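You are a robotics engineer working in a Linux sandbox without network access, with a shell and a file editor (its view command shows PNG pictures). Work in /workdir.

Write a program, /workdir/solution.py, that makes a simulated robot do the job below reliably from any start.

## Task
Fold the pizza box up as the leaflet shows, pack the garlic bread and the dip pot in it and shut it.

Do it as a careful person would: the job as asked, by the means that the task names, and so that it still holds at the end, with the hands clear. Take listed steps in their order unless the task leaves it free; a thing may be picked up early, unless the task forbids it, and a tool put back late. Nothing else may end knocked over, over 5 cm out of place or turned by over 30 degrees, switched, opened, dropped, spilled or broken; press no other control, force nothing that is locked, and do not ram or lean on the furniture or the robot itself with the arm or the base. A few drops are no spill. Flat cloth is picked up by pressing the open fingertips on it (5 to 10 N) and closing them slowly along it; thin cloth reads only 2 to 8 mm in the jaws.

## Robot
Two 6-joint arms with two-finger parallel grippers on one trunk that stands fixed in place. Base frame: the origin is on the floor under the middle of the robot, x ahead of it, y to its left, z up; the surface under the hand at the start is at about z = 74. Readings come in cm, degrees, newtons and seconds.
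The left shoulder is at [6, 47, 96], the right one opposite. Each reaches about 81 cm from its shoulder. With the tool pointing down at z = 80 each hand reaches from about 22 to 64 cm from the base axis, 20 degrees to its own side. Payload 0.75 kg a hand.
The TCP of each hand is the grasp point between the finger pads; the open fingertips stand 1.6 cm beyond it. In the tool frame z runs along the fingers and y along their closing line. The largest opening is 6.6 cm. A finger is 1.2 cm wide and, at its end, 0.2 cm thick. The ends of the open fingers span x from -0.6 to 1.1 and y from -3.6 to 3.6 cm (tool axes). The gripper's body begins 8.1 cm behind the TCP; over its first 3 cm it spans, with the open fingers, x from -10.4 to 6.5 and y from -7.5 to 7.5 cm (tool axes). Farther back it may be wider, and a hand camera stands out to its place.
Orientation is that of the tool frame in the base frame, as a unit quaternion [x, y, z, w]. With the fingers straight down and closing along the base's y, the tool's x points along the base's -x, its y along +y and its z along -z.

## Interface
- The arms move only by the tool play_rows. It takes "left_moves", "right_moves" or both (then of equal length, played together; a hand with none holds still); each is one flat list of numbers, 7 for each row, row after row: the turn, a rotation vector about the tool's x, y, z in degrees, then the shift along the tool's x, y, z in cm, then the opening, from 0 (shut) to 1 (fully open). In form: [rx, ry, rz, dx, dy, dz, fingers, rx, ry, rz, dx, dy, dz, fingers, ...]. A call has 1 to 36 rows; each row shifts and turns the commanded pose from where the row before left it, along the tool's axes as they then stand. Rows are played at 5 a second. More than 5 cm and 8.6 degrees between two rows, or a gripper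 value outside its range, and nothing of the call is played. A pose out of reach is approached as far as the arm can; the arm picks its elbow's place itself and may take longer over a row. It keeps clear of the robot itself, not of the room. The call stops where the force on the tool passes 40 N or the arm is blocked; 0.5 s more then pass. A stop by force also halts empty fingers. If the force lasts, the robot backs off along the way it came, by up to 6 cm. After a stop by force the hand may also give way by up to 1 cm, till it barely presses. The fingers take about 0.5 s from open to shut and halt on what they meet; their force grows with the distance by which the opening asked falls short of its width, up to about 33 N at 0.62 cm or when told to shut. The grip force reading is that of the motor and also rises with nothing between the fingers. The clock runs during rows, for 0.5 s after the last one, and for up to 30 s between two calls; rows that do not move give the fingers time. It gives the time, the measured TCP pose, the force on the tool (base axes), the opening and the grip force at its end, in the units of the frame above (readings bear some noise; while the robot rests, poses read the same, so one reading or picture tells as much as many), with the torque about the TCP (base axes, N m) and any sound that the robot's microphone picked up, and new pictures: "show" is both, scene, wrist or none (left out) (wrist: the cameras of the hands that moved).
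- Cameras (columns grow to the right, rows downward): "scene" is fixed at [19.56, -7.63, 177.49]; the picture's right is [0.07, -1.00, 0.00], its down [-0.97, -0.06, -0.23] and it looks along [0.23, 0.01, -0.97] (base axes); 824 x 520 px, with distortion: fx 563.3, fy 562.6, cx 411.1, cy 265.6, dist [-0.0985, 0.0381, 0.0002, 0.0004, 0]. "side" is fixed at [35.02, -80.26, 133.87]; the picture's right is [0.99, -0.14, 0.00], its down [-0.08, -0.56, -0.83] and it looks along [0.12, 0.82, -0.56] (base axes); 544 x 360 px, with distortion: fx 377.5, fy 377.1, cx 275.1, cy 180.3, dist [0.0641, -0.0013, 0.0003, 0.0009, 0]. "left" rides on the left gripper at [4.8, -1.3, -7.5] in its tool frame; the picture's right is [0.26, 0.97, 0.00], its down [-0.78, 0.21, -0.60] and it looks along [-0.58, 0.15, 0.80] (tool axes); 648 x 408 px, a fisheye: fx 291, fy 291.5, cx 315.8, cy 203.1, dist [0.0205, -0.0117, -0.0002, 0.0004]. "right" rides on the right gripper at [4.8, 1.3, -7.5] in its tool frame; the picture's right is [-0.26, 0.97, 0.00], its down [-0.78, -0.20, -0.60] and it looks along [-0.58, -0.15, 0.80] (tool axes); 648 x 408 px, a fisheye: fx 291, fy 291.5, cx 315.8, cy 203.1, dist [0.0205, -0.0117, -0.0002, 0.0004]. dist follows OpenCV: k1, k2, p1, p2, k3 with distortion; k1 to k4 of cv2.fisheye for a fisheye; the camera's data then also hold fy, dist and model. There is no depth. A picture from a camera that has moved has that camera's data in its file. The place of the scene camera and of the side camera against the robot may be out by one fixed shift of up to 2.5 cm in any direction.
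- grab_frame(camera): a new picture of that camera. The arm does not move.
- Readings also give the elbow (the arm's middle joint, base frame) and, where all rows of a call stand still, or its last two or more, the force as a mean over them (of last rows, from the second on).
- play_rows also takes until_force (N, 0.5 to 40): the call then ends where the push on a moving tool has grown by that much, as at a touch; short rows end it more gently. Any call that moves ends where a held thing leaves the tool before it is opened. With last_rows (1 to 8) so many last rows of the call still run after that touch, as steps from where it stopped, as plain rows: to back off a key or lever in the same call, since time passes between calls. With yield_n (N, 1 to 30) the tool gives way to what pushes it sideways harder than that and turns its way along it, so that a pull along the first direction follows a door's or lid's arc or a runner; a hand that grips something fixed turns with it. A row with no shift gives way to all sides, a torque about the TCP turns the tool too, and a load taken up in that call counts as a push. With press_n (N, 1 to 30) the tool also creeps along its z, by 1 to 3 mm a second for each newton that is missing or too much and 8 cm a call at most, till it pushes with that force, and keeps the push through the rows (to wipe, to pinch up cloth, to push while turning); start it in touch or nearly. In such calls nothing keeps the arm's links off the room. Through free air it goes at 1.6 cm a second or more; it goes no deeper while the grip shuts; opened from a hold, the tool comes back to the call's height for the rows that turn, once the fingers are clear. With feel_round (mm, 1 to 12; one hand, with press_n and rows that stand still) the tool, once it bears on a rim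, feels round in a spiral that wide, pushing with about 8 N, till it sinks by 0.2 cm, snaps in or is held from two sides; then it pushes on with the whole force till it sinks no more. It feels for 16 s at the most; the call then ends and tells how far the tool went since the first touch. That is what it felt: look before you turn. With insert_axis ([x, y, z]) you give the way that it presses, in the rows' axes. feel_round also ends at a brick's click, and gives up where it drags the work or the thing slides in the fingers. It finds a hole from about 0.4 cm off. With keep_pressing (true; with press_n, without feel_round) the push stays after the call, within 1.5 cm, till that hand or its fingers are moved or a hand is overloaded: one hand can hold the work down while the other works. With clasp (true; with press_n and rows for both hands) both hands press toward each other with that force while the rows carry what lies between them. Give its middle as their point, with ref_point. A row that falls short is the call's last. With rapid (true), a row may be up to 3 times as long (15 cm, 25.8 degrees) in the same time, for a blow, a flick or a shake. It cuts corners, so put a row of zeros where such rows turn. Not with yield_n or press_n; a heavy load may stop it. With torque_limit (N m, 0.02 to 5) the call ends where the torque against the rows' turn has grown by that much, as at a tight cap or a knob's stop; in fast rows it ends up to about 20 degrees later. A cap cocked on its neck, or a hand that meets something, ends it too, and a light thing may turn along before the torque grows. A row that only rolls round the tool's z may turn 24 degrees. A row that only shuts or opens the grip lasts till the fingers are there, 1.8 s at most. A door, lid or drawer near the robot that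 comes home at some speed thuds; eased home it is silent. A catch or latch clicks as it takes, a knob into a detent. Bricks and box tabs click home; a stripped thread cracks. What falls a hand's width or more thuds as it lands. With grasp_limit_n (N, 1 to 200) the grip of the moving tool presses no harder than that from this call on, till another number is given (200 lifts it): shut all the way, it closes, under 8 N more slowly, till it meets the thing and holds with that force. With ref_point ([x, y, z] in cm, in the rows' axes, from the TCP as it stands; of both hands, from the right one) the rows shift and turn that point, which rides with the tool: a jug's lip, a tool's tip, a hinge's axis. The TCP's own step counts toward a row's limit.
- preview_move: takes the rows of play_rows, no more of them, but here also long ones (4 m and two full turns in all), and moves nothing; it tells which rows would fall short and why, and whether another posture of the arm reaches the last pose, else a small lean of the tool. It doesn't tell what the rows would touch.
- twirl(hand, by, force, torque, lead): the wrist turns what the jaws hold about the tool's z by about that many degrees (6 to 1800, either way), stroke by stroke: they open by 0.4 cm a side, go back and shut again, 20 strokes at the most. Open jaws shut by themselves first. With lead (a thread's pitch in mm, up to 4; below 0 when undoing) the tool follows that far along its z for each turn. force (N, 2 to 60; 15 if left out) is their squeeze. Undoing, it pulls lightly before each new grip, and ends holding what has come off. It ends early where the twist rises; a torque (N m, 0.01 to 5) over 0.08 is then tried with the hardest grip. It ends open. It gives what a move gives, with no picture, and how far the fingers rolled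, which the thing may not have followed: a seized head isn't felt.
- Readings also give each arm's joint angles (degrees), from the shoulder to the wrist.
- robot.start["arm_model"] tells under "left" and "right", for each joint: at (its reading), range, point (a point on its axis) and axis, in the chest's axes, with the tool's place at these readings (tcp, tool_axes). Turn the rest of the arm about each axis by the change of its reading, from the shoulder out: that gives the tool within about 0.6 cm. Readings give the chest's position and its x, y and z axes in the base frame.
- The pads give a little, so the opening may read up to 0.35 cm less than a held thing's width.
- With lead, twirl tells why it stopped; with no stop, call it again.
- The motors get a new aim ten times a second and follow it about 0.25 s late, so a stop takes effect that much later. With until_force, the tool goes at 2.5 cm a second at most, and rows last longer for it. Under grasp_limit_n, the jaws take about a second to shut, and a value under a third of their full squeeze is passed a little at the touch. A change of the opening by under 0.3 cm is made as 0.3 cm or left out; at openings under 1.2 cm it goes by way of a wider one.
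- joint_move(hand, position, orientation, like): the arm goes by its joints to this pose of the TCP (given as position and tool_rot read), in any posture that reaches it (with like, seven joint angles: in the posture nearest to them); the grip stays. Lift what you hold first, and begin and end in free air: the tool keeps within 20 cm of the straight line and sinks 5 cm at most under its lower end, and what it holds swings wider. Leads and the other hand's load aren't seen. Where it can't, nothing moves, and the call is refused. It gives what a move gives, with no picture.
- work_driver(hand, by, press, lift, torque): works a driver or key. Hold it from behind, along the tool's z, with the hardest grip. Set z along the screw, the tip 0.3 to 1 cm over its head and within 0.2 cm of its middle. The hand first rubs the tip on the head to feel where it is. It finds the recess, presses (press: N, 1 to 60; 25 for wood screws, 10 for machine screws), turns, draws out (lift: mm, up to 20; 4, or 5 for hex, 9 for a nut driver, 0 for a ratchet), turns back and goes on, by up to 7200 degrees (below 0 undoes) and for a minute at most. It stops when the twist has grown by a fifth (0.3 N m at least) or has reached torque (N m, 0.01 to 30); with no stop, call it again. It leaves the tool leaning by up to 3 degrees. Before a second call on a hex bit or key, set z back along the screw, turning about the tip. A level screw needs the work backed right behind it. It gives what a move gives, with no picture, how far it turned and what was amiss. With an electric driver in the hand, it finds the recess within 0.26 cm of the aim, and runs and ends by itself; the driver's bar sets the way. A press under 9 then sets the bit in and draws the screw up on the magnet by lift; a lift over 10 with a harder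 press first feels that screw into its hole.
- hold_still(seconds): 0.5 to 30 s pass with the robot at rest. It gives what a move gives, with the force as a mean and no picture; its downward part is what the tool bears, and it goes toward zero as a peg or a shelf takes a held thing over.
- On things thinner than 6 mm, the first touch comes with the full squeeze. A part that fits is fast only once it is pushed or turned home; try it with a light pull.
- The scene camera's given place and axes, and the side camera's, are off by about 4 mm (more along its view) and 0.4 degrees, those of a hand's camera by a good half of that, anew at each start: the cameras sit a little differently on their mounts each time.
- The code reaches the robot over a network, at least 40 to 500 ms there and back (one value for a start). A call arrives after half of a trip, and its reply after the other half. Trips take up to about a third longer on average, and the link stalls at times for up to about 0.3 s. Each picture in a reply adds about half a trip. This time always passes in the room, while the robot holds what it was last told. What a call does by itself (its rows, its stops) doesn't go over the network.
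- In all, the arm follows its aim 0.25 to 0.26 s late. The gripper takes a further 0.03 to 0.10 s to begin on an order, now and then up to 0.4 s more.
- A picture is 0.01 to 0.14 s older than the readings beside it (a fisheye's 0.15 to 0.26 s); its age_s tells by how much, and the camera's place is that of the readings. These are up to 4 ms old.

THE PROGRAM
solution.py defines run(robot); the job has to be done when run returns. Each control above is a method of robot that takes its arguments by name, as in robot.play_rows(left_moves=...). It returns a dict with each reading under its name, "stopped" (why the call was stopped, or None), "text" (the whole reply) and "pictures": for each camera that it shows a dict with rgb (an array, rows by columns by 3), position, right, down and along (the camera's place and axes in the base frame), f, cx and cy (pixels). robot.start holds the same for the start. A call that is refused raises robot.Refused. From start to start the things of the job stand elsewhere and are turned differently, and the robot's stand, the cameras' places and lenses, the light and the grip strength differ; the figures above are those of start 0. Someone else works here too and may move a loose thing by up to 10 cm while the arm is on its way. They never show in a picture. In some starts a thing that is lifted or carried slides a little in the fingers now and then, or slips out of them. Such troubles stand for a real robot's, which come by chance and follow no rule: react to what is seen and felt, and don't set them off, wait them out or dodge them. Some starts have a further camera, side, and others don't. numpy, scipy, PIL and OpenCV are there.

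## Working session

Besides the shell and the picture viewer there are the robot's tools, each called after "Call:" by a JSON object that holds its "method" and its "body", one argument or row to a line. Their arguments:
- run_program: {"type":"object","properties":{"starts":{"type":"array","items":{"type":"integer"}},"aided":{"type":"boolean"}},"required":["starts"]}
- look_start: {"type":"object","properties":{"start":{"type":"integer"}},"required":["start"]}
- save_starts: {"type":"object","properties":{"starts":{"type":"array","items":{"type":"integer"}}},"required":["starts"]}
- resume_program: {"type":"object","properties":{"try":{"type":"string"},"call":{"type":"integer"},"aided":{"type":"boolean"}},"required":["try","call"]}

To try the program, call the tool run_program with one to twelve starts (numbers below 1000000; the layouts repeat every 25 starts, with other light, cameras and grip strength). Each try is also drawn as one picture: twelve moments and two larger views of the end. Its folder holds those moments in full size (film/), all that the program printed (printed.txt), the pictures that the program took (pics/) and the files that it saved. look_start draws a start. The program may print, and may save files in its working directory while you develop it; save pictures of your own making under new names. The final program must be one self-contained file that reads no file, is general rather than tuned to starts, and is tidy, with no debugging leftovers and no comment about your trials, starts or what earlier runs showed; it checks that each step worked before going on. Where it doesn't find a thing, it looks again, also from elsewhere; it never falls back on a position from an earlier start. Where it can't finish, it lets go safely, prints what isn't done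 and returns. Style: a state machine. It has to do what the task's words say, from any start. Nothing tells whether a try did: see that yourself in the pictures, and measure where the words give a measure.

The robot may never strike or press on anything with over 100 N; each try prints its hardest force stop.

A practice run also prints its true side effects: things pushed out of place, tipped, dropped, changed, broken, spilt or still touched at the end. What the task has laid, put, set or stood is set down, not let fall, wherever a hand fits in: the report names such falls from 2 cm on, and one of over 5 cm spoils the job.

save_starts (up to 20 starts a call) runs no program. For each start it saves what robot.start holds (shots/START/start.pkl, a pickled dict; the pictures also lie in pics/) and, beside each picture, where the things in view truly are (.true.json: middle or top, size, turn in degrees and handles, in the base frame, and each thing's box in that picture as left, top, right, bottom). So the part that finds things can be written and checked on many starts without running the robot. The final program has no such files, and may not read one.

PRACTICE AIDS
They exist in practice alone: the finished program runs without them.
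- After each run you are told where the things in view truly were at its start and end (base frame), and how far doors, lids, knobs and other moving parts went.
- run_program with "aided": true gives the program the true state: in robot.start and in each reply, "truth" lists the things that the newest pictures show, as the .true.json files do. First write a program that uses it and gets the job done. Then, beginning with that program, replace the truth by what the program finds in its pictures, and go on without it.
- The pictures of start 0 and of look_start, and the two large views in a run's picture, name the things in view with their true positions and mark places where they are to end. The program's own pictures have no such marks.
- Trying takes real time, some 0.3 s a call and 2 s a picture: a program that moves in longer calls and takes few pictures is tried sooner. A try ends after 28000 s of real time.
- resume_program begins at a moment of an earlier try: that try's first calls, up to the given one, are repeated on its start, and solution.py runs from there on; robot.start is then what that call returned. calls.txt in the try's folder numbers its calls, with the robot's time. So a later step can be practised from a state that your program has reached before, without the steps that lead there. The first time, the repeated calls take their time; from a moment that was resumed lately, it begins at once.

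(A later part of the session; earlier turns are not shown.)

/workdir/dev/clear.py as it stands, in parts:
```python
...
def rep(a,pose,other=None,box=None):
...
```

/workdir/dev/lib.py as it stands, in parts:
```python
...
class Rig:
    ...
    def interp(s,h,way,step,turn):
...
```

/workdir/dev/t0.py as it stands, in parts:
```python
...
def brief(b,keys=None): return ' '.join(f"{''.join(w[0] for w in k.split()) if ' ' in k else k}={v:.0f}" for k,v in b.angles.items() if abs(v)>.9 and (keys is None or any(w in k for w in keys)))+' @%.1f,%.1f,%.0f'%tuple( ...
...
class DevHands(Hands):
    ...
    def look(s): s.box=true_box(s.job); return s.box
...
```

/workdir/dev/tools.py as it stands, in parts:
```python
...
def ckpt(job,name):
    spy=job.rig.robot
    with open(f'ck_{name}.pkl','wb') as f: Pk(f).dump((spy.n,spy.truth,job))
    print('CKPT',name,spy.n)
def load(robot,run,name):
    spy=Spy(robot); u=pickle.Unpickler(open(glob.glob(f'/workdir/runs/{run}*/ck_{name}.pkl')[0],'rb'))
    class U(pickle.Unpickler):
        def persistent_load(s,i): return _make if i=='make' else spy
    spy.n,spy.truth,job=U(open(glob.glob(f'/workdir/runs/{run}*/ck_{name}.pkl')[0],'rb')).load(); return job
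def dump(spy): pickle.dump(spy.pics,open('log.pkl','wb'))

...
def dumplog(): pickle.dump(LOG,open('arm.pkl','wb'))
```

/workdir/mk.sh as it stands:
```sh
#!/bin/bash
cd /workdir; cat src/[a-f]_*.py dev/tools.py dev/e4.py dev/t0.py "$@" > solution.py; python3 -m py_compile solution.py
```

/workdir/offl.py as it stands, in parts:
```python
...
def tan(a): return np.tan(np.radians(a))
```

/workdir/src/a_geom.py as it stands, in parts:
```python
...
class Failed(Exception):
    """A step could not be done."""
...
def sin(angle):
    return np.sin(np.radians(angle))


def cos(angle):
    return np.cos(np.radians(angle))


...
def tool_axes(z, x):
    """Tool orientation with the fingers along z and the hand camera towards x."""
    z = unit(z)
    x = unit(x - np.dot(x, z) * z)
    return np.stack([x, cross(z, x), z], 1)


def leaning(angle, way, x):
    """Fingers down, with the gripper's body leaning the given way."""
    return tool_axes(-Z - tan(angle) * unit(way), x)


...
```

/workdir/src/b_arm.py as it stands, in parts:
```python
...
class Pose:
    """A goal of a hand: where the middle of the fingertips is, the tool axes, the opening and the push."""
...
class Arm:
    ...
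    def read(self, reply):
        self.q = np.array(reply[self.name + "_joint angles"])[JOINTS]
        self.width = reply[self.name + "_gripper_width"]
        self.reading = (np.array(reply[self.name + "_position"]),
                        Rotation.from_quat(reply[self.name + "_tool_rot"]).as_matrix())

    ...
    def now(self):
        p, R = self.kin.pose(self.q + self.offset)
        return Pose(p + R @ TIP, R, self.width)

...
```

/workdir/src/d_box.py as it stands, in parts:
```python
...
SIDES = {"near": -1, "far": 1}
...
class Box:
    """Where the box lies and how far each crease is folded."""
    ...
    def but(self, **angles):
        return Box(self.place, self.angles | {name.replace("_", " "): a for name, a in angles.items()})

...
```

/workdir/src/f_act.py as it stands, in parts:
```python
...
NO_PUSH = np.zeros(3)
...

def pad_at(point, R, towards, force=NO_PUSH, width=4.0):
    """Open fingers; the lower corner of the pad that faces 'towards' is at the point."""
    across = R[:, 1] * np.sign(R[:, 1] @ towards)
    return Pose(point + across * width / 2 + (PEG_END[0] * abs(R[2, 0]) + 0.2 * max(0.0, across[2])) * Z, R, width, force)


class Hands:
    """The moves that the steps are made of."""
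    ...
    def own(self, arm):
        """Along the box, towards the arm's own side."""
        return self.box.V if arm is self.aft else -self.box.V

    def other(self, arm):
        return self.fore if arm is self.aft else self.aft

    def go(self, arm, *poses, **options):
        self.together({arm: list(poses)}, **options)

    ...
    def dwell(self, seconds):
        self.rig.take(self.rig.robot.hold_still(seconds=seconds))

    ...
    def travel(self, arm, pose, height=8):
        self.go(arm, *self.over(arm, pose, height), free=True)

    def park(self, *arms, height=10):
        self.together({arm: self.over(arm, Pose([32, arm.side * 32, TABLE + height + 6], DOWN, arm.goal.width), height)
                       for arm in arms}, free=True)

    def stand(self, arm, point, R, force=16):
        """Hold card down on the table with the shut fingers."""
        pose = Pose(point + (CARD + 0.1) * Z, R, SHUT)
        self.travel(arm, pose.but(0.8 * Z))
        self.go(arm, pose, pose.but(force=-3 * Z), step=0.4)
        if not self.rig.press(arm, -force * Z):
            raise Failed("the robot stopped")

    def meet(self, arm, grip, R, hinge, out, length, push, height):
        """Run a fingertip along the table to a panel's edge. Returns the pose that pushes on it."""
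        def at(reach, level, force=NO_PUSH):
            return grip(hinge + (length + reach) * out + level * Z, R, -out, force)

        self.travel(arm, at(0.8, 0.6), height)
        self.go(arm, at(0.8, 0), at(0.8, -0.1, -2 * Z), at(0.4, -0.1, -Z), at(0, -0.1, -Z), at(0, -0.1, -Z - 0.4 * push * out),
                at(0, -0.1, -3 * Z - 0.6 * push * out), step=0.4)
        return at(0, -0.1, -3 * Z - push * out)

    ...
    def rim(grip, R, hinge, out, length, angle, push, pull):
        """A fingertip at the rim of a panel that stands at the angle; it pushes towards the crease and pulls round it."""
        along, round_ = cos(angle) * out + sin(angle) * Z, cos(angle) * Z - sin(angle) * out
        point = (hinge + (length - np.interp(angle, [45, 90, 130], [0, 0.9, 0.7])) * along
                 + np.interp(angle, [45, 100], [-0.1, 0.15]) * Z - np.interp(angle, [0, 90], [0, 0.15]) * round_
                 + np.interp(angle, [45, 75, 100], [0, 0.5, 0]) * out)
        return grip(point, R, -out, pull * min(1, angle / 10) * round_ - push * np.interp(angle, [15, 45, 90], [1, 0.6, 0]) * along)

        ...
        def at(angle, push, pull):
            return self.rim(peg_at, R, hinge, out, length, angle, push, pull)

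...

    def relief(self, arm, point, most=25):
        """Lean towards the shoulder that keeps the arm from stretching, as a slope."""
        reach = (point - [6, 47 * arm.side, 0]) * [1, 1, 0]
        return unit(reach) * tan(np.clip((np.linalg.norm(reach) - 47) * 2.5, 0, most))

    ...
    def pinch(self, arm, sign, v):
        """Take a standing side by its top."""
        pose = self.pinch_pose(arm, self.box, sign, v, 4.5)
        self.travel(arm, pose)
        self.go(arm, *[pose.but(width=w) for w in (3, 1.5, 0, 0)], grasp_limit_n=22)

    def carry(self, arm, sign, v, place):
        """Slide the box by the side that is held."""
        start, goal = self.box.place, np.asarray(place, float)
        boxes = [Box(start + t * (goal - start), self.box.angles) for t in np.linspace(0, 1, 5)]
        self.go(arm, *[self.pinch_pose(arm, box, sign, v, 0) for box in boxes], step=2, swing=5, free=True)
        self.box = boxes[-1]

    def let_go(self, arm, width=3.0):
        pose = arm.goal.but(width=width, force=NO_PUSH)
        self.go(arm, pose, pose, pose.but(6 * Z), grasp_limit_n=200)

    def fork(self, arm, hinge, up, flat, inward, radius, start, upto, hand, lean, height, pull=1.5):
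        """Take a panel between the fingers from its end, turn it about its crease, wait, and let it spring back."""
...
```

```bash
cd /workdir && cat common.py; cat offl.py; cat dev/clear.py; cat dev/x13.py; cat dev/g2.py; cat dev/g0.py
```

```text
import pickle,json,glob,numpy as np,cv2
def truth(i):
    T={}
    for f in glob.glob(f'/workdir/shots/{i}/pics/*.true.json'):
        for t in json.load(open(f))['things']: T[t['name']]=t
    return T
def start(i): return pickle.load(open(f'/workdir/shots/{i}/start.pkl','rb'))
def project(c,P):
    P=np.asarray(P,float).reshape(-1,3)-np.array(c['position'])
    X=P@np.array(c['right']);Y=P@np.array(c['down']);Z=P@np.array(c['along'])
    d=np.array(c['dist'])
    if c['model']=='fisheye':
        r=np.hypot(X,Y);th=np.arctan2(r,Z);t2=th*th
        td=th*(1+d[0]*t2+d[1]*t2**2+d[2]*t2**3+d[3]*t2**4)
        x=X/np.maximum(r,1e-9)*td;y=Y/np.maximum(r,1e-9)*td
    else:
        a=X/Z;b=Y/Z;r2=a*a+b*b;k=1+d[0]*r2+d[1]*r2**2+d[4]*r2**3
        x=a*k+2*d[2]*a*b+d[3]*(r2+2*a*a);y=b*k+d[2]*(r2+2*b*b)+2*d[3]*a*b
    return np.stack([c['f']*x+c['cx'],c['fy']*y+c['cy']],-1)
def ortho(c,o,yaw,ur,vr,res,z=74.3):
    u=np.arange(ur[0],ur[1],res);v=np.arange(vr[0],vr[1],res)
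    U,V=np.meshgrid(u,v);cs,sn=np.cos(np.radians(yaw)),np.sin(np.radians(yaw))
    P=np.stack([o[0]+cs*U-sn*V,o[1]+sn*U+cs*V,np.full(U.shape,z)],-1)
    px=project(c,P).reshape(U.shape+(2,)).astype(np.float32)
    return cv2.remap(c['rgb'],px[...,0],px[...,1],cv2.INTER_CUBIC)
from scipy.spatial.transform import Rotation as Rot
np.set_printoptions(precision=2, suppress=True, linewidth=200)
def plane(c,o,a,b,ar,br,res):
    U,V=np.meshgrid(np.arange(ar[0],ar[1],res),np.arange(br[0],br[1],res))
    P=np.asarray(o)+U[...,None]*a+V[...,None]*b
    px=project(c,P).reshape(U.shape+(2,)).astype(np.float32)
    return cv2.remap(c['rgb'],px[...,0],px[...,1],cv2.INTER_CUBIC)
def gam(x,g=0.6): return (255*(x/255.)**g).astype(np.uint8)
def pose(r,h): return np.array(r[h+'_position']),Rot.from_quat(r[h+'_tool_rot']).as_matrix()
def last(): return sorted(glob.glob('/workdir/runs/*'))[-1]
def log(d=None): return pickle.load(open((d or last())+'/log.pkl','rb'))
def sheet(ims,cols,path='m1.png',scale=1.0):
    h=max(i.shape[0] for i in ims);w=max(i.shape[1] for i in ims)
    ims=[np.pad(i,((0,h-i.shape[0]),(0,w-i.shape[1]),(0,0))) for i in ims]
    while len(ims)%cols: ims.append(np.zeros_like(ims[0]))
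    m=np.vstack([np.hstack(ims[r:r+cols]) for r in range(0,len(ims),cols)])
    cv2.imwrite('/workdir/'+path,cv2.resize(m,None,fx=scale,fy=scale,interpolation=cv2.INTER_AREA if scale<1 else cv2.INTER_CUBIC)[...,::-1])
def label(im,t):
    im=im.copy();cv2.putText(im,str(t),(4,16),0,0.55,(255,255,0),2);return im
import pickle,glob
for f in sorted(glob.glob('/workdir/src/[a-y]_*.py'))+['/workdir/dev/clear.py']: exec(open(f).read())
np.set_printoptions(precision=1,suppress=True,linewidth=200)
S0=pickle.load(open('/workdir/shots/0/start.pkl','rb')); ARMS={n:Arm(n,S0) for n in HANDS}; A,B=ARMS['right'],ARMS['left']
def tan(a): return np.tan(np.radians(a))
# offline clearance helpers (exec after solution namespace)
def gboxes(w):
    b=[(-2,2,-7.7,7.7,-10,-7.3),(-3,3,-3.5,3.5,-19,-10),(2,6.5,-3,3,-10,-6.8),(-12,-2,-2.5,2.5,-14.5,-8.7)]
    for s in(1,-1):
        for z0,z1,x0,x1,t in((-3,-1,-1.7,1.9,2.1),(-7.3,-3,-3.3,2.6,3.1)):
            y=sorted([s*w/2,s*(w/2+t)]); b.append((x0,x1,*y,z0,z1))
    return np.array(b,float).reshape(-1,3,2)
def cloud(pose):
    P=[np.stack(np.meshgrid(*[np.linspace(a,c,max(2,int((c-a)/1.2)+2)) for a,c in b]),-1).reshape(-1,3) for b in gboxes(pose.width)]
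    return (np.concatenate(P)-TIP)@pose.R.T+pose.tip
def dist(P,pose):
    l=(P-pose.tip)@pose.R+TIP; b=gboxes(pose.width)
    return np.linalg.norm(np.maximum(np.maximum(b[None,:,:,0]-l[:,None],l[:,None]-b[None,:,:,1]),0),axis=2).min()
def ikq(a,pose):
    k=a.kin; lim=k.limits; k.limits=np.array([[-999,999]]*6); q=k.zero.copy(); p=pose.tip-pose.R@TIP
    R0=tool_axes(pose.R[:,2],-X); p0,S=k.pose(q)
    for t in (.25,.5,.75,1):
        if q is not None: q=k.solve(p0+t*(p+(pose.R-R0)@TIP-p0),S@turn(t*turn_vector(S.T@R0)),q)
    if q is not None:
        t=turn_vector(R0.T@pose.R)[2]; s=np.sign(k.chain(q)[3][5]@R0[:,2]); q=q.copy(); q[5]=(q[5]+s*t+180)%360-180; q=k.solve(p,pose.R,q)
    k.limits=lim
    return q if q is not None and np.all((q>lim[:,0]+3)&(q<lim[:,1]-3)) else None
def panel_points(box,name):
    o=np.array(PANELS[name][3]); g=np.stack(np.meshgrid(np.linspace(o[:,0].min(),o[:,0].max(),14),np.linspace(o[:,1].min(),o[:,1].max(),14)),-1).reshape(-1,2)
    g=np.array([p for p in g if cv2.pointPolygonTest(o.astype(np.float32),(float(p[0]),float(p[1])),True)>-.05])
    return box.on(name,np.c_[g,0*g[:,0]])
def rep(a,pose,other=None,box=None):
    q=ikq(a,pose)
    if q is None: return 'NO IK'
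    p,R,pts,ax=a.kin.chain(q); c=cloud(pose); low=c[c[:,2]<84.5]
    s=f"d{np.linalg.norm(p-20*R[:,2]-pts[1]):.0f} fr{q[3]:.0f} p{q[4]:.0f} r{q[5]:.0f} xmin{low[:,0].min() if len(low) else 99:.0f}"
    if other is not None: s+=f" gap{dist(c,other):.1f}"
    if box is not None: d,n=min((dist(panel_points(box,n),pose),n) for n in PANELS); s+=f" {n}:{d:.1f}"
    return s
def run(robot):
    job=load(robot,'051','hook'); d=Dev2(job); A,B=d.A,d.B; spy=d.spy; d.keys='Ls Rs Lfe Rfe fw wt iw'.split()
    try:
        d.look(); f=d.f; V=f.V; S=4.8
        def lead(a,e,r=4.3):
            L=np.array([-9.65-4.9*cos(a)+r*cos(e)-.25*sin(e),.15+4.9*sin(a)+r*sin(e)+.25*cos(e)])
            T=L-S*np.array([cos(35),sin(35)]); return d.straddle(*T,35,S,2*V)
        p=lead(43,84).but(-2.5*V,force=0*Z); d.go(A,A.goal.but(-4*V),p.but(-2*V),p,free=True); d.st('ready',A)
        d.go(A,lead(43,84),lead(55,65),lead(65,48),step=1); d.st('a65',A)
        d.go(A,lead(72,36),d.straddle(-10.7,4.3,35,S,3*V),step=1); d.st('a80',A)
        d.go(A,d.straddle(-9.8,4.2,35,S,6*V),step=.5); d.st('a90',A)
        for lam in (25,15,5):
            d.go(A,d.straddle(-9.8,4.2,lam,S,6*V-2*Z),step=.5,swing=3); d.st(f'l{lam}',A)
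        ckpt(job,'flat')
        for e in (20,35,50,65,80,90):
            L=np.array([-8.96+3.8*cos(e)+.15*sin(e),5.05-3.8*sin(e)+.15*cos(e)])
            d.go(A,d.straddle(-9.8,L[1],0,L[0]+9.8,(6-6*sin(e))*V-6*cos(e)*Z),step=.4); d.st(f'e{e} w{A.width}',A)
        ckpt(job,'down')
        d.go(A,A.goal.but(width=.3),A.goal.but(width=.3),A.goal.but(width=.3)); d.st(f'sq w{A.width}',A)
        d.go(A,A.goal.but(width=3),A.goal.but(width=3),A.goal.but(8*Z,width=3)); d.st('off',A); ckpt(job,'front'); d.snap('left')
    except Failed as e: print('FAILED',e)
    dumplog(); dump(spy)
END=np.array([.52,.37]); TAPER=np.array([.21,.41])
def peg_at(point,R,toward,force=0*Z):
    return Pose(point-END@np.abs(toward@R[:,:2])*toward+END@np.abs(R[2,:2])*Z,R,.3,force)
def overhang(R,toward):
    return (TAPER@np.abs(toward@R[:,:2])-toward@R[:,2])/-R[2,2]
class Dev2(Dev1):
    keys=None
    def st(s,tag,a):
        t=angles(s.spy).split(' box='); print(tag,s.err(a),s.F(a),info(a),' '.join(w for w in t[0].split() if s.keys is None or w.split('=')[0] in s.keys),t[1])
    def pry(s,arm,R,hinge,N,L,push=13,press=4,pull=8,upto=40,height=8):
        P=lambda r,w,F=0*Z:peg_at(hinge+r*N+w*Z,R,-N,F)
        s.travel(arm,P(L+.8,.6),height)
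        s.go(arm,P(L+.8,0),P(L+.8,-.1,-2*Z),P(L+.4,-.1,-Z),P(L,-.1,-Z),P(L,-.1,-Z-4*N),P(L,-.1,-press*Z-6*N),step=.4)
        way=[P(L,-.1,-press*Z-push*N)]*2
        for a in (0,4,8,12,17,22,28,34,upto):
            rad=cos(a)*N+sin(a)*Z; way.append(P(L*cos(a),L*sin(a)-.1,-push*rad*min(1,1.4-a/45)+pull*min(1,a/10)*(cos(a)*Z-sin(a)*N)*min(1,1.4-a/45)))
        s.go(arm,*way); s.st('pry',arm)
        s.go(arm,P(L+1.5,L*sin(upto)+.3),step=1.5)
    def arc(s,R,hinge,N,L,a,F=4.5,deep=1.2):
        t=cos(a)*Z-sin(a)*N
        if a<=90:
            w=max(.15,L*sin(a)-deep)
            return peg_at(hinge+(L*cos(a)+.15*sin(a)+max(0,overhang(R,-N))*(L*sin(a)-w))*N+w*Z,R,-N,F*t*min(1,a/35)-F/2*N*cos(a))
        return peg_at(hinge+(L-deep)*(cos(a)*N+sin(a)*Z)+.15*Z-.15*t,R,-N,F*t)
    def snap(s,*cams):
        for c in cams: s.spy.grab_frame(camera=c)
    def front_hook(s,upto=150):
        A,B=s.A,s.B; s.look(); f=s.f
        s.stand(B,0,-12.6,35,f.V+.2*f.U,force=17,height=8); s.look(); f=s.f; V=f.V
        R=tool_axes(-Z+tan(22)*V,-f.U)
        for i in range(4):
            s.pry(A,R,f.at(0,-14.55),-V,5.42,upto=48,height=8 if i==0 else 2); s.look(); f=s.f
            if s.ang('wt')+s.ang('iw')>5: break
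        s.rise(B,h=8); s.stand(B,0,4,27,f.V+.3*f.U,force=17); s.look(); f=s.f
        R=tool_axes(-Z+tan(25)*V,-f.U); h=f.at(0,-14.55); L=5.42
        s.travel(A,peg_at(h-(L+1.5)*V+.2*Z,R,V),2)
        s.go(A,*[s.arc(R,h,-V,L,a) for a in np.r_[15:91:7.5,np.linspace(98,upto,7)]],step=1); s.st('hook',A)
        s.go(A,*[s.arc(R,h,-V,L,a,F=0) for a in np.linspace(upto-10,55,6)],step=1.2); s.st('free',A)
        R=tool_axes(-Z+tan(26)*V,-f.U)
        for i in range(4):
            s.look(); h=s.f.at(0,-9.65); s.pry(A,R,h,-V,5.05,height=2); s.st('rel',A)
            if s.ang('fw')>7: break
        s.look(); h=s.f.at(0,-9.65); L=4.9; s.travel(A,peg_at(h-(L+1.2)*V+.15*Z,R,V),1)
        s.go(A,*[s.arc(R,h,-V,L,a) for a in np.arange(10,61,5)],step=1); s.st('60',A)
        for a in (75,90):
            s.go(A,*[s.arc(R,h,-V,L,x,F=6) for x in (a-10,a-5,a)],step=1); s.st(str(a),A)
        s.go(A,*[s.arc(R,h,-V,L,a,F=0) for a in (80,70,60,50,40)],s.arc(R,h,-V,L,35,F=0).but(-V),step=1.2); s.st('free',A)
    def straddle(s,v,w,lean,width,F=0*Z,skew=.15,u=0):
        """(v,w): the end of the trailing finger's inner face."""
        f=s.f; y=cos(lean)*f.V+sin(lean)*Z; z=unit(sin(lean)*f.V-cos(lean)*Z-skew*min(1,lean/25)*f.U)
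        return Pose(f.at(u,v,w)+y*width/2,tool_axes(z,-f.U),width,F)
class Frame:
    def __init__(s,o,U,V): s.o,s.U,s.V=np.asarray(o,float),U,V; s.B=np.stack([U,V,Z],1)
    def at(s,u,v,w=0): return s.o+s.B@[u,v,w]
    def local(s,p): return (p-s.o)@s.B
def tan(a): return np.tan(np.radians(a))
def tframe(job):
    T=job.rig.robot.truth; b=T['pizza box']; c=np.array(b['centre'][:2]); yaw=b['yaw']
    V=turn(Z*yaw)[:,1]
    if 'pizza box lid' in T:
        d=unit(np.r_[np.array(T['pizza box lid']['centre'][:2])-c,0])
        if d@V>0.9999 and abs(T['pizza box back wall']['now'])<20: V=d
    U=cross(V,Z); U=U*np.sign(U[0])
    return Frame(np.r_[c+job.place[:2]-job.t0[:2],TABLE],U,V)
def info(arm):
    p,R,pts,ax=arm.kin.chain(arm.q); return f"d{np.linalg.norm(p-20*R[:,2]-pts[1]):.0f} p{arm.q[4]:.0f}"
class Dev:
    def __init__(s,job):
        s.job=job; s.rig=job.rig; s.spy=job.rig.robot; s.look()
        s.B=s.rig.arms['left' if s.f.V[1]>0 else 'right']; s.A=s.rig.arms['right' if s.f.V[1]>0 else 'left']; s.m=s.B.side
    def look(s): s.f=tframe(s.job)
    def F(s,a): return 'F%.0f'%np.linalg.norm(s.spy.last[a.name+'_contact_force'])
    def err(s,a): return (a.now().tip-a.goal.tip)@s.f.B
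    def st(s,tag,a): print(tag,s.err(a),s.F(a),info(a),angles(s.spy))
    def ang(s,k): return s.spy.truth['pizza box '+{v:k for k,v in SHORT.items()}[k]]['now']
    def LR(s,sd): return 'R' if sd*s.m>0 else 'L'
    def own(s,arm): return s.f.V if arm is s.B else -s.f.V
    def go(s,arm,*poses,**k):
        if not s.rig.move({arm:list(poses)},**k): raise Failed('stopped')
    def travel(s,arm,pose,height=8):
        g=arm.goal; top=TABLE+height
        s.go(arm,g.but(Z*max(0,top-g.tip[2]),force=0*Z),pose.but(Z*max(0,top-pose.tip[2])),pose,free=True)
    def park(s,arm,height=12): s.travel(arm,Pose([34,arm.side*30,TABLE+height+2],DOWN,arm.goal.width),height)
    def hold(s,arm,u,v,lean=35,force=18,height=8,way=None):
        own=s.own(arm) if way is None else way; R=tool_axes(-Z-tan(lean)*own,own)
        p=Pose(s.f.at(u,v,CARD+TIP_HALF_WIDTH*sin(lean)),R,OPENING)
        s.travel(arm,p.but(0.8*Z),height); s.go(arm,p,p.but(force=-force*Z),step=.4)
    def pred(s,a):
        p,R,pts,ax=a.kin.chain(a.q); w,_=a.kin.torques(a.q,0*Z); J=np.c_[np.cross(ax,p-pts)/100,ax]
        return -np.linalg.solve(J,STIFFNESS*(a.sent-a.q-SAG_PER_LOAD*w-a.trim.mean(0)))[:3].round(0),np.round(s.spy.last[a.name+'_contact_force'])
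    def slide(s,centre,yaw,vA=-4,vB=22,force=5,height=6):
        f=s.f; V=turn(Z*yaw*s.m)@Y*s.m; centre=np.r_[np.array(centre)*[1,s.m],TABLE]
        a=np.degrees(np.arctan2(cross(f.V,V)[2],f.V@V)); down={}; path={}; up={}
        for arm,v in ((s.A,vA),(s.B,vB)):
            def at(t,F):
                p=f.o+t*(centre-f.o)+turn(Z*a*t)@(v*f.V)+CARD*Z; r=(p-[6,47*arm.side,0])*[1,1,0]
                return Pose(p,tool_axes(-Z+tan(np.clip(np.linalg.norm(r)-46,0,22)*1.5)*unit(r),-X-.5*unit(r)),0.3,F)
            p=at(0,0*Z); g=arm.goal; down[arm]=[g.but(Z*max(0,TABLE+height-g.tip[2]),force=0*Z),p.but(Z*height),p.but(.8*Z)]
            n=int(max(np.linalg.norm(centre-f.o)+abs(a)*.4,2)/1.5)+1
            path[arm]=[p,p.but(force=-force*Z)]+[at(t,-force*Z+.7*force*unit(at(1,Z).tip-at(0,Z).tip)) for t in np.linspace(0,1,n+1)]+[at(1,0*Z),at(1,0*Z).but(1.5*Z)]
        s.rig.move(down,free=True); s.rig.move(path,step=2); s.look()
    def peg(s,arm,lean): return tool_axes(-Z-tan(lean)*s.own(arm),-s.f.U)
```

View /workdir/start0/pics/000_scene.png

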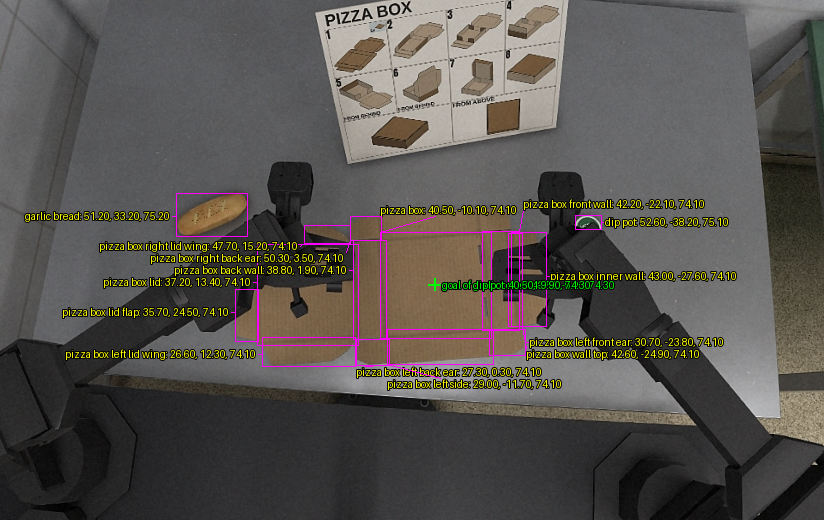

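```bash
cd /workdir && cat o5.py; cat > o6.py <<'E'
exec(open('offl.py').read())
b=Box([39.5,-8.1,-18])
for name,arm,H,hd,sv in (('far',A,B,48,-1),('near',B,A,40,1)):
    sign=SIDES[name]; out=sign*b.U; own=b.V*(1 if arm is B else -1); v=3
    hold=Pose(b.at(0,v,.4),leaning(30,-own*cos(hd)-out*sin(hd),-b.U),.3); print(name,rep(H,hold))
    for lean,tilt,off in ((18,7,.7),(22,7,6),(22,14,6),(22,20,6),(25,14,5),(18,14,6),(18,14,7)):
        R=tool_axes(-Z-tan(lean)*own-tan(tilt)*out,own)
        print(lean,tilt,off,*[rep(arm,Hands.rim(lambda p,R,t,F:pad_at(p,R,t,F,3),R,b.at(sign*9.17,v+sv*off),out,4.87,a,0,0),hold)+' |' for a in ((0,) if off<1 else (0,90,152))])
E
python3 o6.py
```

```text
exec(open('offl.py').read())
def away(arm,p,most=25):
    r=(p-[6,47*arm.side,0])*[1,1,0]; return unit(r)*tan(np.clip((np.linalg.norm(r)-47)*2.5,0,most))
def worst(arm,poses,H,b):
    out=[]
    for p in poses:
        q=ikq(arm,p)
        if q is None: return 'NO IK'
        P,R,pts,ax=arm.kin.chain(q); c=cloud(p); low=c[c[:,2]<84.5]
        out.append((np.linalg.norm(P-20*R[:,2]-pts[1]),q[4],q[5],low[:,0].min() if len(low) else 99,dist(c,H)))
    o=np.array(out); return f"d{o[:,0].max():.0f} p{o[:,1].min():.0f} r{o[0,2]:.0f}..{o[-1,2]:.0f} xmin{o[:,3].min():.0f} gap{o[:,4].min():.1f}"
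for place in ([39,-5,-20],[38,0,-20],[38,4,-20],[37,0,-10],[37,0,0],[36,4,0]):
  b=Box(place,{'near side':90,'far side':90}); print(place)
  for e,arm,H_ in ((-1,A,B),(1,B,A)):
    H=Pose(b.at(1,-e*4,.4),tool_axes(-Z-tan(27)*unit(-e*b.V+.2*b.U),-b.U),.3); s=' H '+rep(H_,H,box=b)
    for sd in (1,-1):
        ps=[]
        for a in (-25,0,45,90,120,150):
            d=cos(a)*e*b.V-sin(a)*sd*b.U; p=b.at(sd*9.17,e*9.32,2.7)+4.2*d
            ps.append(Pose(p,tool_axes(-Z+d*(d@away(arm,p)),sd*d),1))
        s+=f' | {sd} '+worst(arm,ps,H,b)
    print('  ',e,s)
far d52 fr5 p26 r38 xmin31
18 7 0.7 d56 fr20 p57 r-47 xmin44 gap4.0 |
22 7 6 d51 fr28 p46 r-60 xmin43 gap4.4 | d48 fr27 p45 r-56 xmin41 gap2.9 | d45 fr30 p38 r-57 xmin37 gap1.9 |
22 14 6 d52 fr30 p56 r-60 xmin44 gap6.1 | d49 fr31 p53 r-57 xmin42 gap3.8 | d47 fr34 p47 r-58 xmin38 gap1.8 |
22 20 6 d54 fr32 p64 r-58 xmin46 gap7.5 | d51 fr33 p61 r-56 xmin42 gap4.8 | d48 fr36 p54 r-58 xmin38 gap1.8 |
25 14 5 d52 fr34 p54 r-62 xmin44 gap6.2 | d49 fr34 p51 r-59 xmin42 gap3.9 | d47 fr37 p45 r-61 xmin38 gap1.7 |
18 14 6 d53 fr26 p60 r-55 xmin44 gap5.8 | d50 fr26 p57 r-53 xmin42 gap3.0 | d48 fr28 p50 r-53 xmin38 gap0.7 |
18 14 7 d53 fr26 p59 r-57 xmin44 gap6.0 | d50 fr26 p57 r-54 xmin41 gap3.4 | d47 fr29 p50 r-54 xmin38 gap1.6 |
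near d50 fr39 p50 r28 xmin35
18 7 0.7 d47 fr16 p32 r-60 xmin20 gap3.9 |
22 7 6 d42 fr31 p26 r-81 xmin22 gap8.4 | d46 fr24 p37 r-76 xmin29 gap5.5 | d49 fr24 p40 r-77 xmin31 gap2.7 |
22 14 6 d40 fr29 p17 r-80 xmin21 gap9.3 | d44 fr21 p27 r-74 xmin27 gap5.9 | d47 fr22 p30 r-77 xmin29 gap3.2 |
22 20 6 d39 fr22 p8 r-73 xmin20 gap9.6 | d42 fr16 p19 r-70 xmin26 gap6.2 | d46 fr18 p22 r-74 xmin29 gap3.7 |
25 14 5 d41 fr41 p16 r-91 xmin21 gap8.8 | d44 fr28 p26 r-81 xmin27 gap5.3 | d47 fr28 p29 r-82 xmin29 gap3.0 |
18 14 6 d41 fr14 p19 r-64 xmin21 gap8.9 | d45 fr12 p30 r-64 xmin28 gap5.6 | d48 fr13 p33 r-68 xmin29 gap3.1 |
18 14 7 d41 fr15 p18 r-66 xmin21 gap9.6 | d44 fr13 p29 r-66 xmin29 gap6.5 | d47 fr14 p32 r-69 xmin30 gap3.5 |
```

```bash
cd /workdir && python3 - <<'E'
s=open('src/f_act.py').read()
a=s.index('    def meet('); b=s.index('    def relief(')
new='''    def meet(self, arm, R, hinge, out, length, push, height):
        """Run a fingertip along the table to a panel's edge. Returns the pose that pushes on it."""
        def at(reach, level, force=NO_PUSH):
            return pad_at(hinge + (length + reach) * out + level * Z, R, -out, force)

        self.travel(arm, at(0.8, 0.6), height)
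        self.go(arm, at(0.8, 0), at(0.8, -0.1, -2 * Z), at(0.4, -0.1, -Z), at(0, -0.1, -Z), at(0, -0.1, -Z - 0.4 * push * out),
                at(0, -0.1, -3 * Z - 0.6 * push * out), step=0.4)
        return at(0, -0.1, -3 * Z - push * out)

    @staticmethod
    def rim(R, hinge, out, length, angle, push, pull, under=0.0):
        """A fingertip at the rim of a panel that stands at the angle; it pushes towards the crease and pulls round it."""
        along, round_ = cos(angle) * out + sin(angle) * Z, cos(angle) * Z - sin(angle) * out
        point = hinge + length * along + 0.15 * (Z - round_)
        point = point - np.interp(angle, [90, 130], [1, 0]) * (0.1 + under) * Z - np.interp(angle, [90, 130], [0, 0.7]) * along
        return pad_at(point, R, -out, pull * round_ - push * along)

    def pry(self, arm, R, hinge, out, length, push=9, height=8):
        """Lift a panel a little off the table by the friction of a finger pad on its edge."""
        first = self.meet(arm, R, hinge, out, length, push, height)
        self.go(arm, first, first, *[self.rim(R, hinge, out, length, a, push, 0.55 * a) for a in (0, 0, 1, 2, 3.5, 5, 6.5, 8, 9.5, 11, 11)])
        self.go(arm, *[self.rim(R, hinge, out, length + gap, 10, share * push, share * 4) for share, gap in ((0.5, 0), (0, 0), (0, 0.4), (0, 1))])

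    def sweep(self, arm, R, hinge, out, length, upto, last=4.5, height=2, push=6, wait=6):
        """Turn a panel that stands off the table up and over, and stay there till the crease has set."""
        def at(angle, push, pull):
            return self.rim(R, hinge, out, length, angle, push, pull, 0.6)

        first = self.meet(arm, R, hinge, out, length, push, height)
        angles = np.r_[8, 10, 13, 16, 20, 25, 30, np.linspace(37, upto, int((upto - 30) / 8))]
        self.go(arm, first, *[at(a, np.interp(a, [20, 45, 80], [push, push / 2, 0]), np.interp(a, [8, 20, upto - 14, upto], [0, 4.5, 4.5, last]))
                              for a in angles])
        self.dwell(wait)
        self.go(arm, *[at(a, 0, 0) for a in np.linspace(upto - 10, 0.55 * upto, 5)], at(0.55 * upto, 0, 0).but(1.0 * out + 2 * Z), step=1.2)

'''
s=s[:a]+new+s[b:]
s=s.replace("force=NO_PUSH, width=4.0):","force=NO_PUSH, width=3.2):")
open('src/f_act.py','w').write(s)
E
cat > dev/y3.py <<'E'
class D(DevHands):
    def side(s,name,upto=152,last=12):
        sign=SIDES[name]; arm=s.fore if sign>0 else s.aft; H=s.other(arm); b=s.look(); out=sign*b.U; key=name+' side'
        v=np.clip((-5*s.aft.side-b.origin[1])/b.V[1],-3,3); hd=48 if sign>0 else 40; sv=-sign
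        s.stand(H,b.at(0,v),leaning(30,s.own(H)*cos(hd)-out*sin(hd),-b.U),17)
        for it in range(5):
            b=s.look(); out=sign*b.U; own=s.own(arm); a=b.angles[key]
            if a>80: break
            if a<5: s.pry(arm,tool_axes(-Z-tan(18 if sign>0 else 14)*own-tan(7)*out,own),b.at(sign*9.17,v+sv*.7),out,4.87,height=8 if it==0 else 2)
            else: s.sweep(arm,tool_axes(-Z-tan(22)*own-tan(12 if sign>0 else 7)*out,own),b.at(sign*9.17,v+6*sv),out,4.87,upto,last,height=2 if a<15 else 7)
        else: raise Failed('no lift')
        s.park(arm,H)
    def ear(s,name,end,upto=150):
        sign=SIDES[name]; e=-1 if end=='front' else 1; arm=s.fore if e<0 else s.aft; H=s.other(arm); m=s.aft.side
        s.look(); s.pinch(H,sign,-e*3)
        s.carry(H,sign,-e*3,[35 if sign>0 else 42,m*(-e*3+(1 if sign>0 else -3)),(-10 if m>0 else 190)]); b=s.look()
        a0=max(-20,min(0,b.angles[f'{name} {end} ear']))
        s.fork(arm,b.at(sign*9.17,e*9.32,2.7),Z,e*b.V,-sign*b.U,4.2,a0,upto,sign,lambda d,p:d@s.relief(arm,p),8)
        s.let_go(H); s.park(arm,H)
def run(robot):
    job=load(robot,'039','station'); d=D(job); spy=d.spy
    try:
        d.side('far'); d.side('near'); ckpt(job,'sides')
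        d.ear('near','back'); d.ear('near','front'); ckpt(job,'near'); d.ear('far','back'); d.ear('far','front'); ckpt(job,'ears')
    except Failed as e: print('FAILED',e)
    print(brief(d.look())); dumplog(); dump(spy)
E
./mk.sh dev/y3.py
```

```text
(no output)
```

Call:
{"method": "resume_program", "body": {
  "try": "039_start1",
  "call": 25,
  "aided": true
}}

```text
start 1: the program ran to its end; ended at 80 s after 23 calls; force stops 0; side effects: pizza box is still touched; picture: runs/066_start1/film.png
truly, at the start (base frame, cm): pizza box middle [38.6, -1.4, 74.1], turned 7.0 degrees; garlic bread middle [56.6, 39.3, 75.2], turned 115.0 degrees; pizza box inside top [38.5, -1.2, 74.3], turned 7.0 degrees; dip pot middle [41.4, -38.5, 75.1], turned 73.0 degrees; pizza box back wall middle [37.0, 10.6, 74.1], turned to -0.0 degrees (shut 90.0, open 0.0); pizza box left back ear middle [25.5, 9.0, 74.1], turned to 0.0 degrees (shut 90.0, open 0.0); pizza box lid middle [35.5, 22.1, 74.1], turned to 0.0 degrees (shut 90.0, open 0.0); pizza box left lid wing middle [24.9, 21.1, 74.1], turned to 0.0 degrees (shut 90.0, open 0.0); pizza box right back ear middle [48.5, 12.1, 74.1], turned to 0.0 degrees (shut 90.0, open 0.0); pizza box left side middle [27.0, -2.9, 74.1], turned to 0.0 degrees (shut 90.0, open 0.0); pizza box left front ear middle [28.7, -15.1, 74.1], turned to -0.0 degrees (shut 90.0, open 0.0); pizza box right lid wing middle [46.0, 23.8, 74.1], turned to 0.0 degrees (shut 90.0, open 0.0); pizza box front wall middle [40.1, -13.4, 74.1], turned to -0.0 degrees (shut 90.0, open 0.0); pizza box wall top middle [40.5, -16.2, 74.1], turned to -0.0 degrees (shut 90.0, open 0.0); pizza box inner wall middle [40.9, -18.9, 74.1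], turned to 0.0 degrees (shut 90.0, open 0.0); pizza box right side middle [50.1, 0.1, 74.1], turned to 0.0 degrees (shut 90.0, open 0.0)
truly, at the end (base frame, cm): pizza box middle [39.3, -7.8, 74.1], turned -18.0 degrees; garlic bread middle [56.6, 39.3, 75.2], turned 115.0 degrees; pizza box inside top [39.4, -7.7, 74.3], turned -18.0 degrees; dip pot middle [41.4, -38.5, 75.1], turned 73.0 degrees; pizza box right side middle [50.4, -11.4, 74.2], turned to 0.2 degrees (shut 90.0, open 0.0); pizza box back wall middle [43.1, 3.7, 74.1], turned to 0.0 degrees (shut 90.0, open 0.0); pizza box right back ear middle [54.1, 0.1, 74.2], turned to 0.0 degrees (shut 90.0, open 0.0); pizza box left side middle [28.3, -4.3, 74.2], turned to 0.0 degrees (shut 90.0, open 0.0); pizza box right front ear middle [46.6, -23.1, 74.2], turned to 0.0 degrees (shut 90.0, open 0.0); pizza box left back ear middle [32.0, 7.2, 74.2], turned to 0.0 degrees (shut 90.0, open 0.0); pizza box front wall middle [35.6, -19.4, 74.2], turned to 0.0 degrees (shut 90.0, open 0.0); pizza box wall top middle [34.7, -22.0, 74.2], turned to -0.0 degrees (shut 90.0, open 0.0); pizza box left front ear middle [24.5, -15.9, 74.2], turned to 0.0 degrees (shut 90.0, open 0.0); pizza box lid middle [46.6, 14.7, 74.2], turned to -0.0 degrees (shut 90.0, open 0.0); pizza box inner wall middle [33.9, -24.6, 74.2], turned to -0.0 degrees (shut 90.0, open 0.0); leaflet middle [73.7, -5.4, 87.3], turned -82.0 degrees
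truly, parts that move: pizza box back wall turns from 90 (shut) to 0 (open) degrees: -0 at the start, -0 to -0 on the way, 0 at the end; pizza box left back ear turns from 90 (shut) to 0 (open) degrees: 0 at the start, 0 to 0 on the way, 0 at the end; pizza box lid turns from 90 (shut) to 0 (open) degrees: 0 at the start, 0 to 0 on the way, -0 at the end; pizza box left lid wing turns from 90 (shut) to 0 (open) degrees: 0 at the start, 0 to 0.1 on the way, 0.1 at the end; pizza box right back ear turns from 90 (shut) to 0 (open) degrees: 0 at the start, 0 to 0 on the way, 0 at the end; pizza box left side turns from 90 (shut) to 0 (open) degrees: 0 at the start, 0 to 0 on the way, 0 at the end; pizza box left front ear turns from 90 (shut) to 0 (open) degrees: -0 at the start, -0 to -0 on the way, 0 at the end; pizza box right lid wing turns from 90 (shut) to 0 (open) degrees: 0 at the start, 0 to 0 on the way, 0 at the end
31 pry r[-0.2 -0.2 -0. ] F37 d56p59 w3.4 fs=9 @39.7,-8.2,-18
32 pry r[-0.1 -0.5 -0.6] F28 d56p60 w3.2 fs=1 @39.7,-8.2,-18
35 pry r[-0.2 -0.2  0.1] F38 d56p59 w3.4 fs=10 @39.7,-8.2,-18
36 pry r[ 0.  -0.5 -0.7] F28 d56p60 w3.2 fs=1 @39.7,-8.2,-18
39 pry r[-0.2 -0.   0. ] F35 d56p59 w3.4 fs=10 @39.7,-8.2,-18
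40 pry r[-0.  -0.4 -0.7] F28 d56p60 w3.2 fs=1 @39.6,-8.2,-18
43 pry r[-0.1 -0.1 -0.1] F26 d56p59 w3.4 fs=10 @39.6,-8.2,-18
44 pry r[-0.1 -0.4 -0.7] F28 d56p60 w3.2 fs=1 @39.6,-8.2,-18
47 pry r[-0.1  0.1 -0. ] F17 d56p59 w3.4 fs=10 @39.6,-8.2,-18
48 pry r[ 0.1 -0.5 -0.6] F28 d56p60 w3.2 fs=0 @39.6,-8.2,-18
FAILED no lift
 @39.6,-8.2,-18
```

```bash
cd /workdir && python3 - <<'E'
s=open('src/f_act.py').read()
a=s.index('        self.go(arm, first, first, *[self.rim('); b=s.index('    def sweep(')
new='''        self.go(arm, first, first, *[self.rim(R, hinge, out, length, a, push, 0.55 * a) for a in (0, 0, 1, 2, 3.5, 5, 6.5, 8, 9.5, 11)],
                *[self.rim(R, hinge, out, length + gap, a, share * push, 6) for a, share, gap in ((12, 0.5, 0), (14, 0, 0), (18, 0, 0.5), (22, 0, 1.2))])

'''
s=s[:a]+new+s[b:]
open('src/f_act.py','w').write(s)
E
sed -i 's/b.V\[1\],-3,3); hd/b.V[1],-3,3)-(1.5 if sign>0 else 0); hd/' dev/y3.py
./mk.sh dev/y3.py
```

```text
(no output)
```

Call:
{"method": "resume_program", "body": {
  "try": "039_start1",
  "call": 25,
  "aided": true
}}

```text
start 1: the program ran to its end; ended at 76 s after 18 calls; force stops 0; side effects: pizza box is still touched; picture: runs/067_start1/film.png
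truly, at the start (base frame, cm): pizza box middle [38.6, -1.4, 74.1], turned 7.0 degrees; garlic bread middle [56.6, 39.3, 75.2], turned 115.0 degrees; pizza box inside top [38.5, -1.2, 74.3], turned 7.0 degrees; dip pot middle [41.4, -38.5, 75.1], turned 73.0 degrees; pizza box back wall middle [37.0, 10.6, 74.1], turned to -0.0 degrees (shut 90.0, open 0.0); pizza box left back ear middle [25.5, 9.0, 74.1], turned to 0.0 degrees (shut 90.0, open 0.0); pizza box lid middle [35.5, 22.1, 74.1], turned to 0.0 degrees (shut 90.0, open 0.0); pizza box left lid wing middle [24.9, 21.1, 74.1], turned to 0.0 degrees (shut 90.0, open 0.0); pizza box right back ear middle [48.5, 12.1, 74.1], turned to 0.0 degrees (shut 90.0, open 0.0); pizza box left side middle [27.0, -2.9, 74.1], turned to 0.0 degrees (shut 90.0, open 0.0); pizza box left front ear middle [28.7, -15.1, 74.1], turned to -0.0 degrees (shut 90.0, open 0.0); pizza box right lid wing middle [46.0, 23.8, 74.1], turned to 0.0 degrees (shut 90.0, open 0.0); pizza box front wall middle [40.1, -13.4, 74.1], turned to -0.0 degrees (shut 90.0, open 0.0); pizza box wall top middle [40.5, -16.2, 74.1], turned to -0.0 degrees (shut 90.0, open 0.0); pizza box inner wall middle [40.9, -18.9, 74.1], turned to 0.0 degrees (shut 90.0, open 0.0); pizza box right side middle [50.1, 0.1, 74.1], turned to 0.0 degrees (shut 90.0, open 0.0)
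truly, at the end (base frame, cm): pizza box middle [39.4, -7.9, 74.1], turned -18.0 degrees; garlic bread middle [56.6, 39.3, 75.2], turned 115.0 degrees; pizza box inside top [39.4, -7.7, 74.3], turned -18.0 degrees; dip pot middle [41.4, -38.5, 75.1], turned 73.0 degrees; pizza box right side middle [50.5, -11.4, 74.2], turned to 0.0 degrees (shut 90.0, open 0.0); pizza box back wall middle [43.1, 3.7, 74.1], turned to 0.0 degrees (shut 90.0, open 0.0); pizza box left side middle [28.3, -4.3, 74.2], turned to 0.0 degrees (shut 90.0, open 0.0); pizza box right back ear middle [54.1, 0.1, 74.2], turned to 0.0 degrees (shut 90.0, open 0.0); pizza box front wall middle [35.7, -19.4, 74.2], turned to 0.0 degrees (shut 90.0, open 0.0); pizza box right front ear middle [46.7, -23.0, 74.2], turned to 0.0 degrees (shut 90.0, open 0.0); pizza box left back ear middle [32.0, 7.2, 74.2], turned to 0.0 degrees (shut 90.0, open 0.0); pizza box wall top middle [34.9, -22.1, 74.2], turned to -0.0 degrees (shut 90.0, open 0.0); pizza box left front ear middle [24.6, -16.0, 74.2], turned to 0.0 degrees (shut 90.0, open 0.0); pizza box inner wall middle [34.0, -24.7, 74.2], turned to -0.0 degrees (shut 90.0, open 0.0); leaflet middle [73.7, -5.4, 87.3], turned -82.0 degrees; pizza box lid middle [46.6, 14.8, 74.1], turned to -0.0 degrees (shut 90.0, open 0.0)
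truly, parts that move: pizza box back wall turns from 90 (shut) to 0 (open) degrees: -0 at the start, -0 to -0 on the way, 0 at the end; pizza box left back ear turns from 90 (shut) to 0 (open) degrees: 0 at the start, 0 to 0 on the way, 0 at the end; pizza box lid turns from 90 (shut) to 0 (open) degrees: 0 at the start, 0 to 0 on the way, -0 at the end; pizza box left lid wing turns from 90 (shut) to 0 (open) degrees: 0 at the start, 0 to 0.1 on the way, 0.1 at the end; pizza box right back ear turns from 90 (shut) to 0 (open) degrees: 0 at the start, 0 to 0 on the way, 0 at the end; pizza box left side turns from 90 (shut) to 0 (open) degrees: 0 at the start, 0 to 0 on the way, 0 at the end; pizza box left front ear turns from 90 (shut) to 0 (open) degrees: -0 at the start, -0 to -0 on the way, 0 at the end; pizza box right lid wing turns from 90 (shut) to 0 (open) degrees: 0 at the start, 0 to 0 on the way, 0 at the end
31 pry r[-0.4  0.3  0.5] F26 d55p59 w3.2  @39.7,-8.2,-18
34 pry r[-0.5  0.4  0.5] F25 d55p59 w3.2  @39.7,-8.2,-18
37 pry r[-0.5  0.3  0.5] F23 d55p59 w3.2  @39.7,-8.3,-18
40 pry r[-0.6  0.3  0.3] F19 d55p59 w3.2  @39.7,-8.3,-18
43 pry r[-0.5  0.5  0.7] F25 d55p59 w3.2  @39.7,-8.3,-18
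FAILED no lift
 @39.7,-8.3,-18
```

```bash
cd /workdir && cat > dev/y2.py <<'E'
def run(robot):
    job=load(robot,'064','held'); d=DevHands(job); spy=d.spy; d.quiet=True; A,B=d.fore,d.aft
    try:
        def trial(arm,name,v,lean,tilt,push,calls,height=8):
            sign=SIDES[name]; b=d.look(); out=sign*b.U; own=d.own(arm); h=b.at(sign*9.17,v); L=4.87
            R=tool_axes(-Z-tan(lean)*own-tan(tilt)*out,own); P=lambda r,w,F=0*Z:pad_at(h+(L+r)*out+w*Z,R,-out,F)
            def E():
                e=arm.now().tip-P(0,0).tip; a=d.look().angles[name+' side']; return ' [%.1f: %.2f %.2f]'%(a,e@out+L-L*cos(a),e[2]-L*sin(a))
            first=d.meet(arm,R,h,out,L,push,height); s=name+E()
            d.go(arm,first,first,*[d.rim(R,h,out,L,a,push,.55*a) for a in (0,0,1,2,3.5,5,6.5,8,9.5,11)]); s+=E()
            for c in calls:
                if np.isscalar(c): d.dwell(c)
                else: d.go(arm,*[d.rim(R,h,out,L+g,a,p,q) for a,g,p,q in c])
                s+=E()
            d.dwell(3); print(s,E())
        trial(A,'far',2.3,18,7,9,[2,[(11,0,5,6)],[(11,0,2,5)],[(11.5,0.1,0,4)],[(12,.4,0,4)],[(13,1,0,4)]])
        trial(A,'far',2.3,18,7,9,[[(11,0,5,6),(11,0,2,5),(11.5,0.1,0,4),(12,.4,0,4),(13,1,0,4)]],2)
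    except Failed as e: print('FAILED',e)
    dumplog(); dump(spy)
E
./mk.sh dev/y2.py
```

```text
(no output)
```

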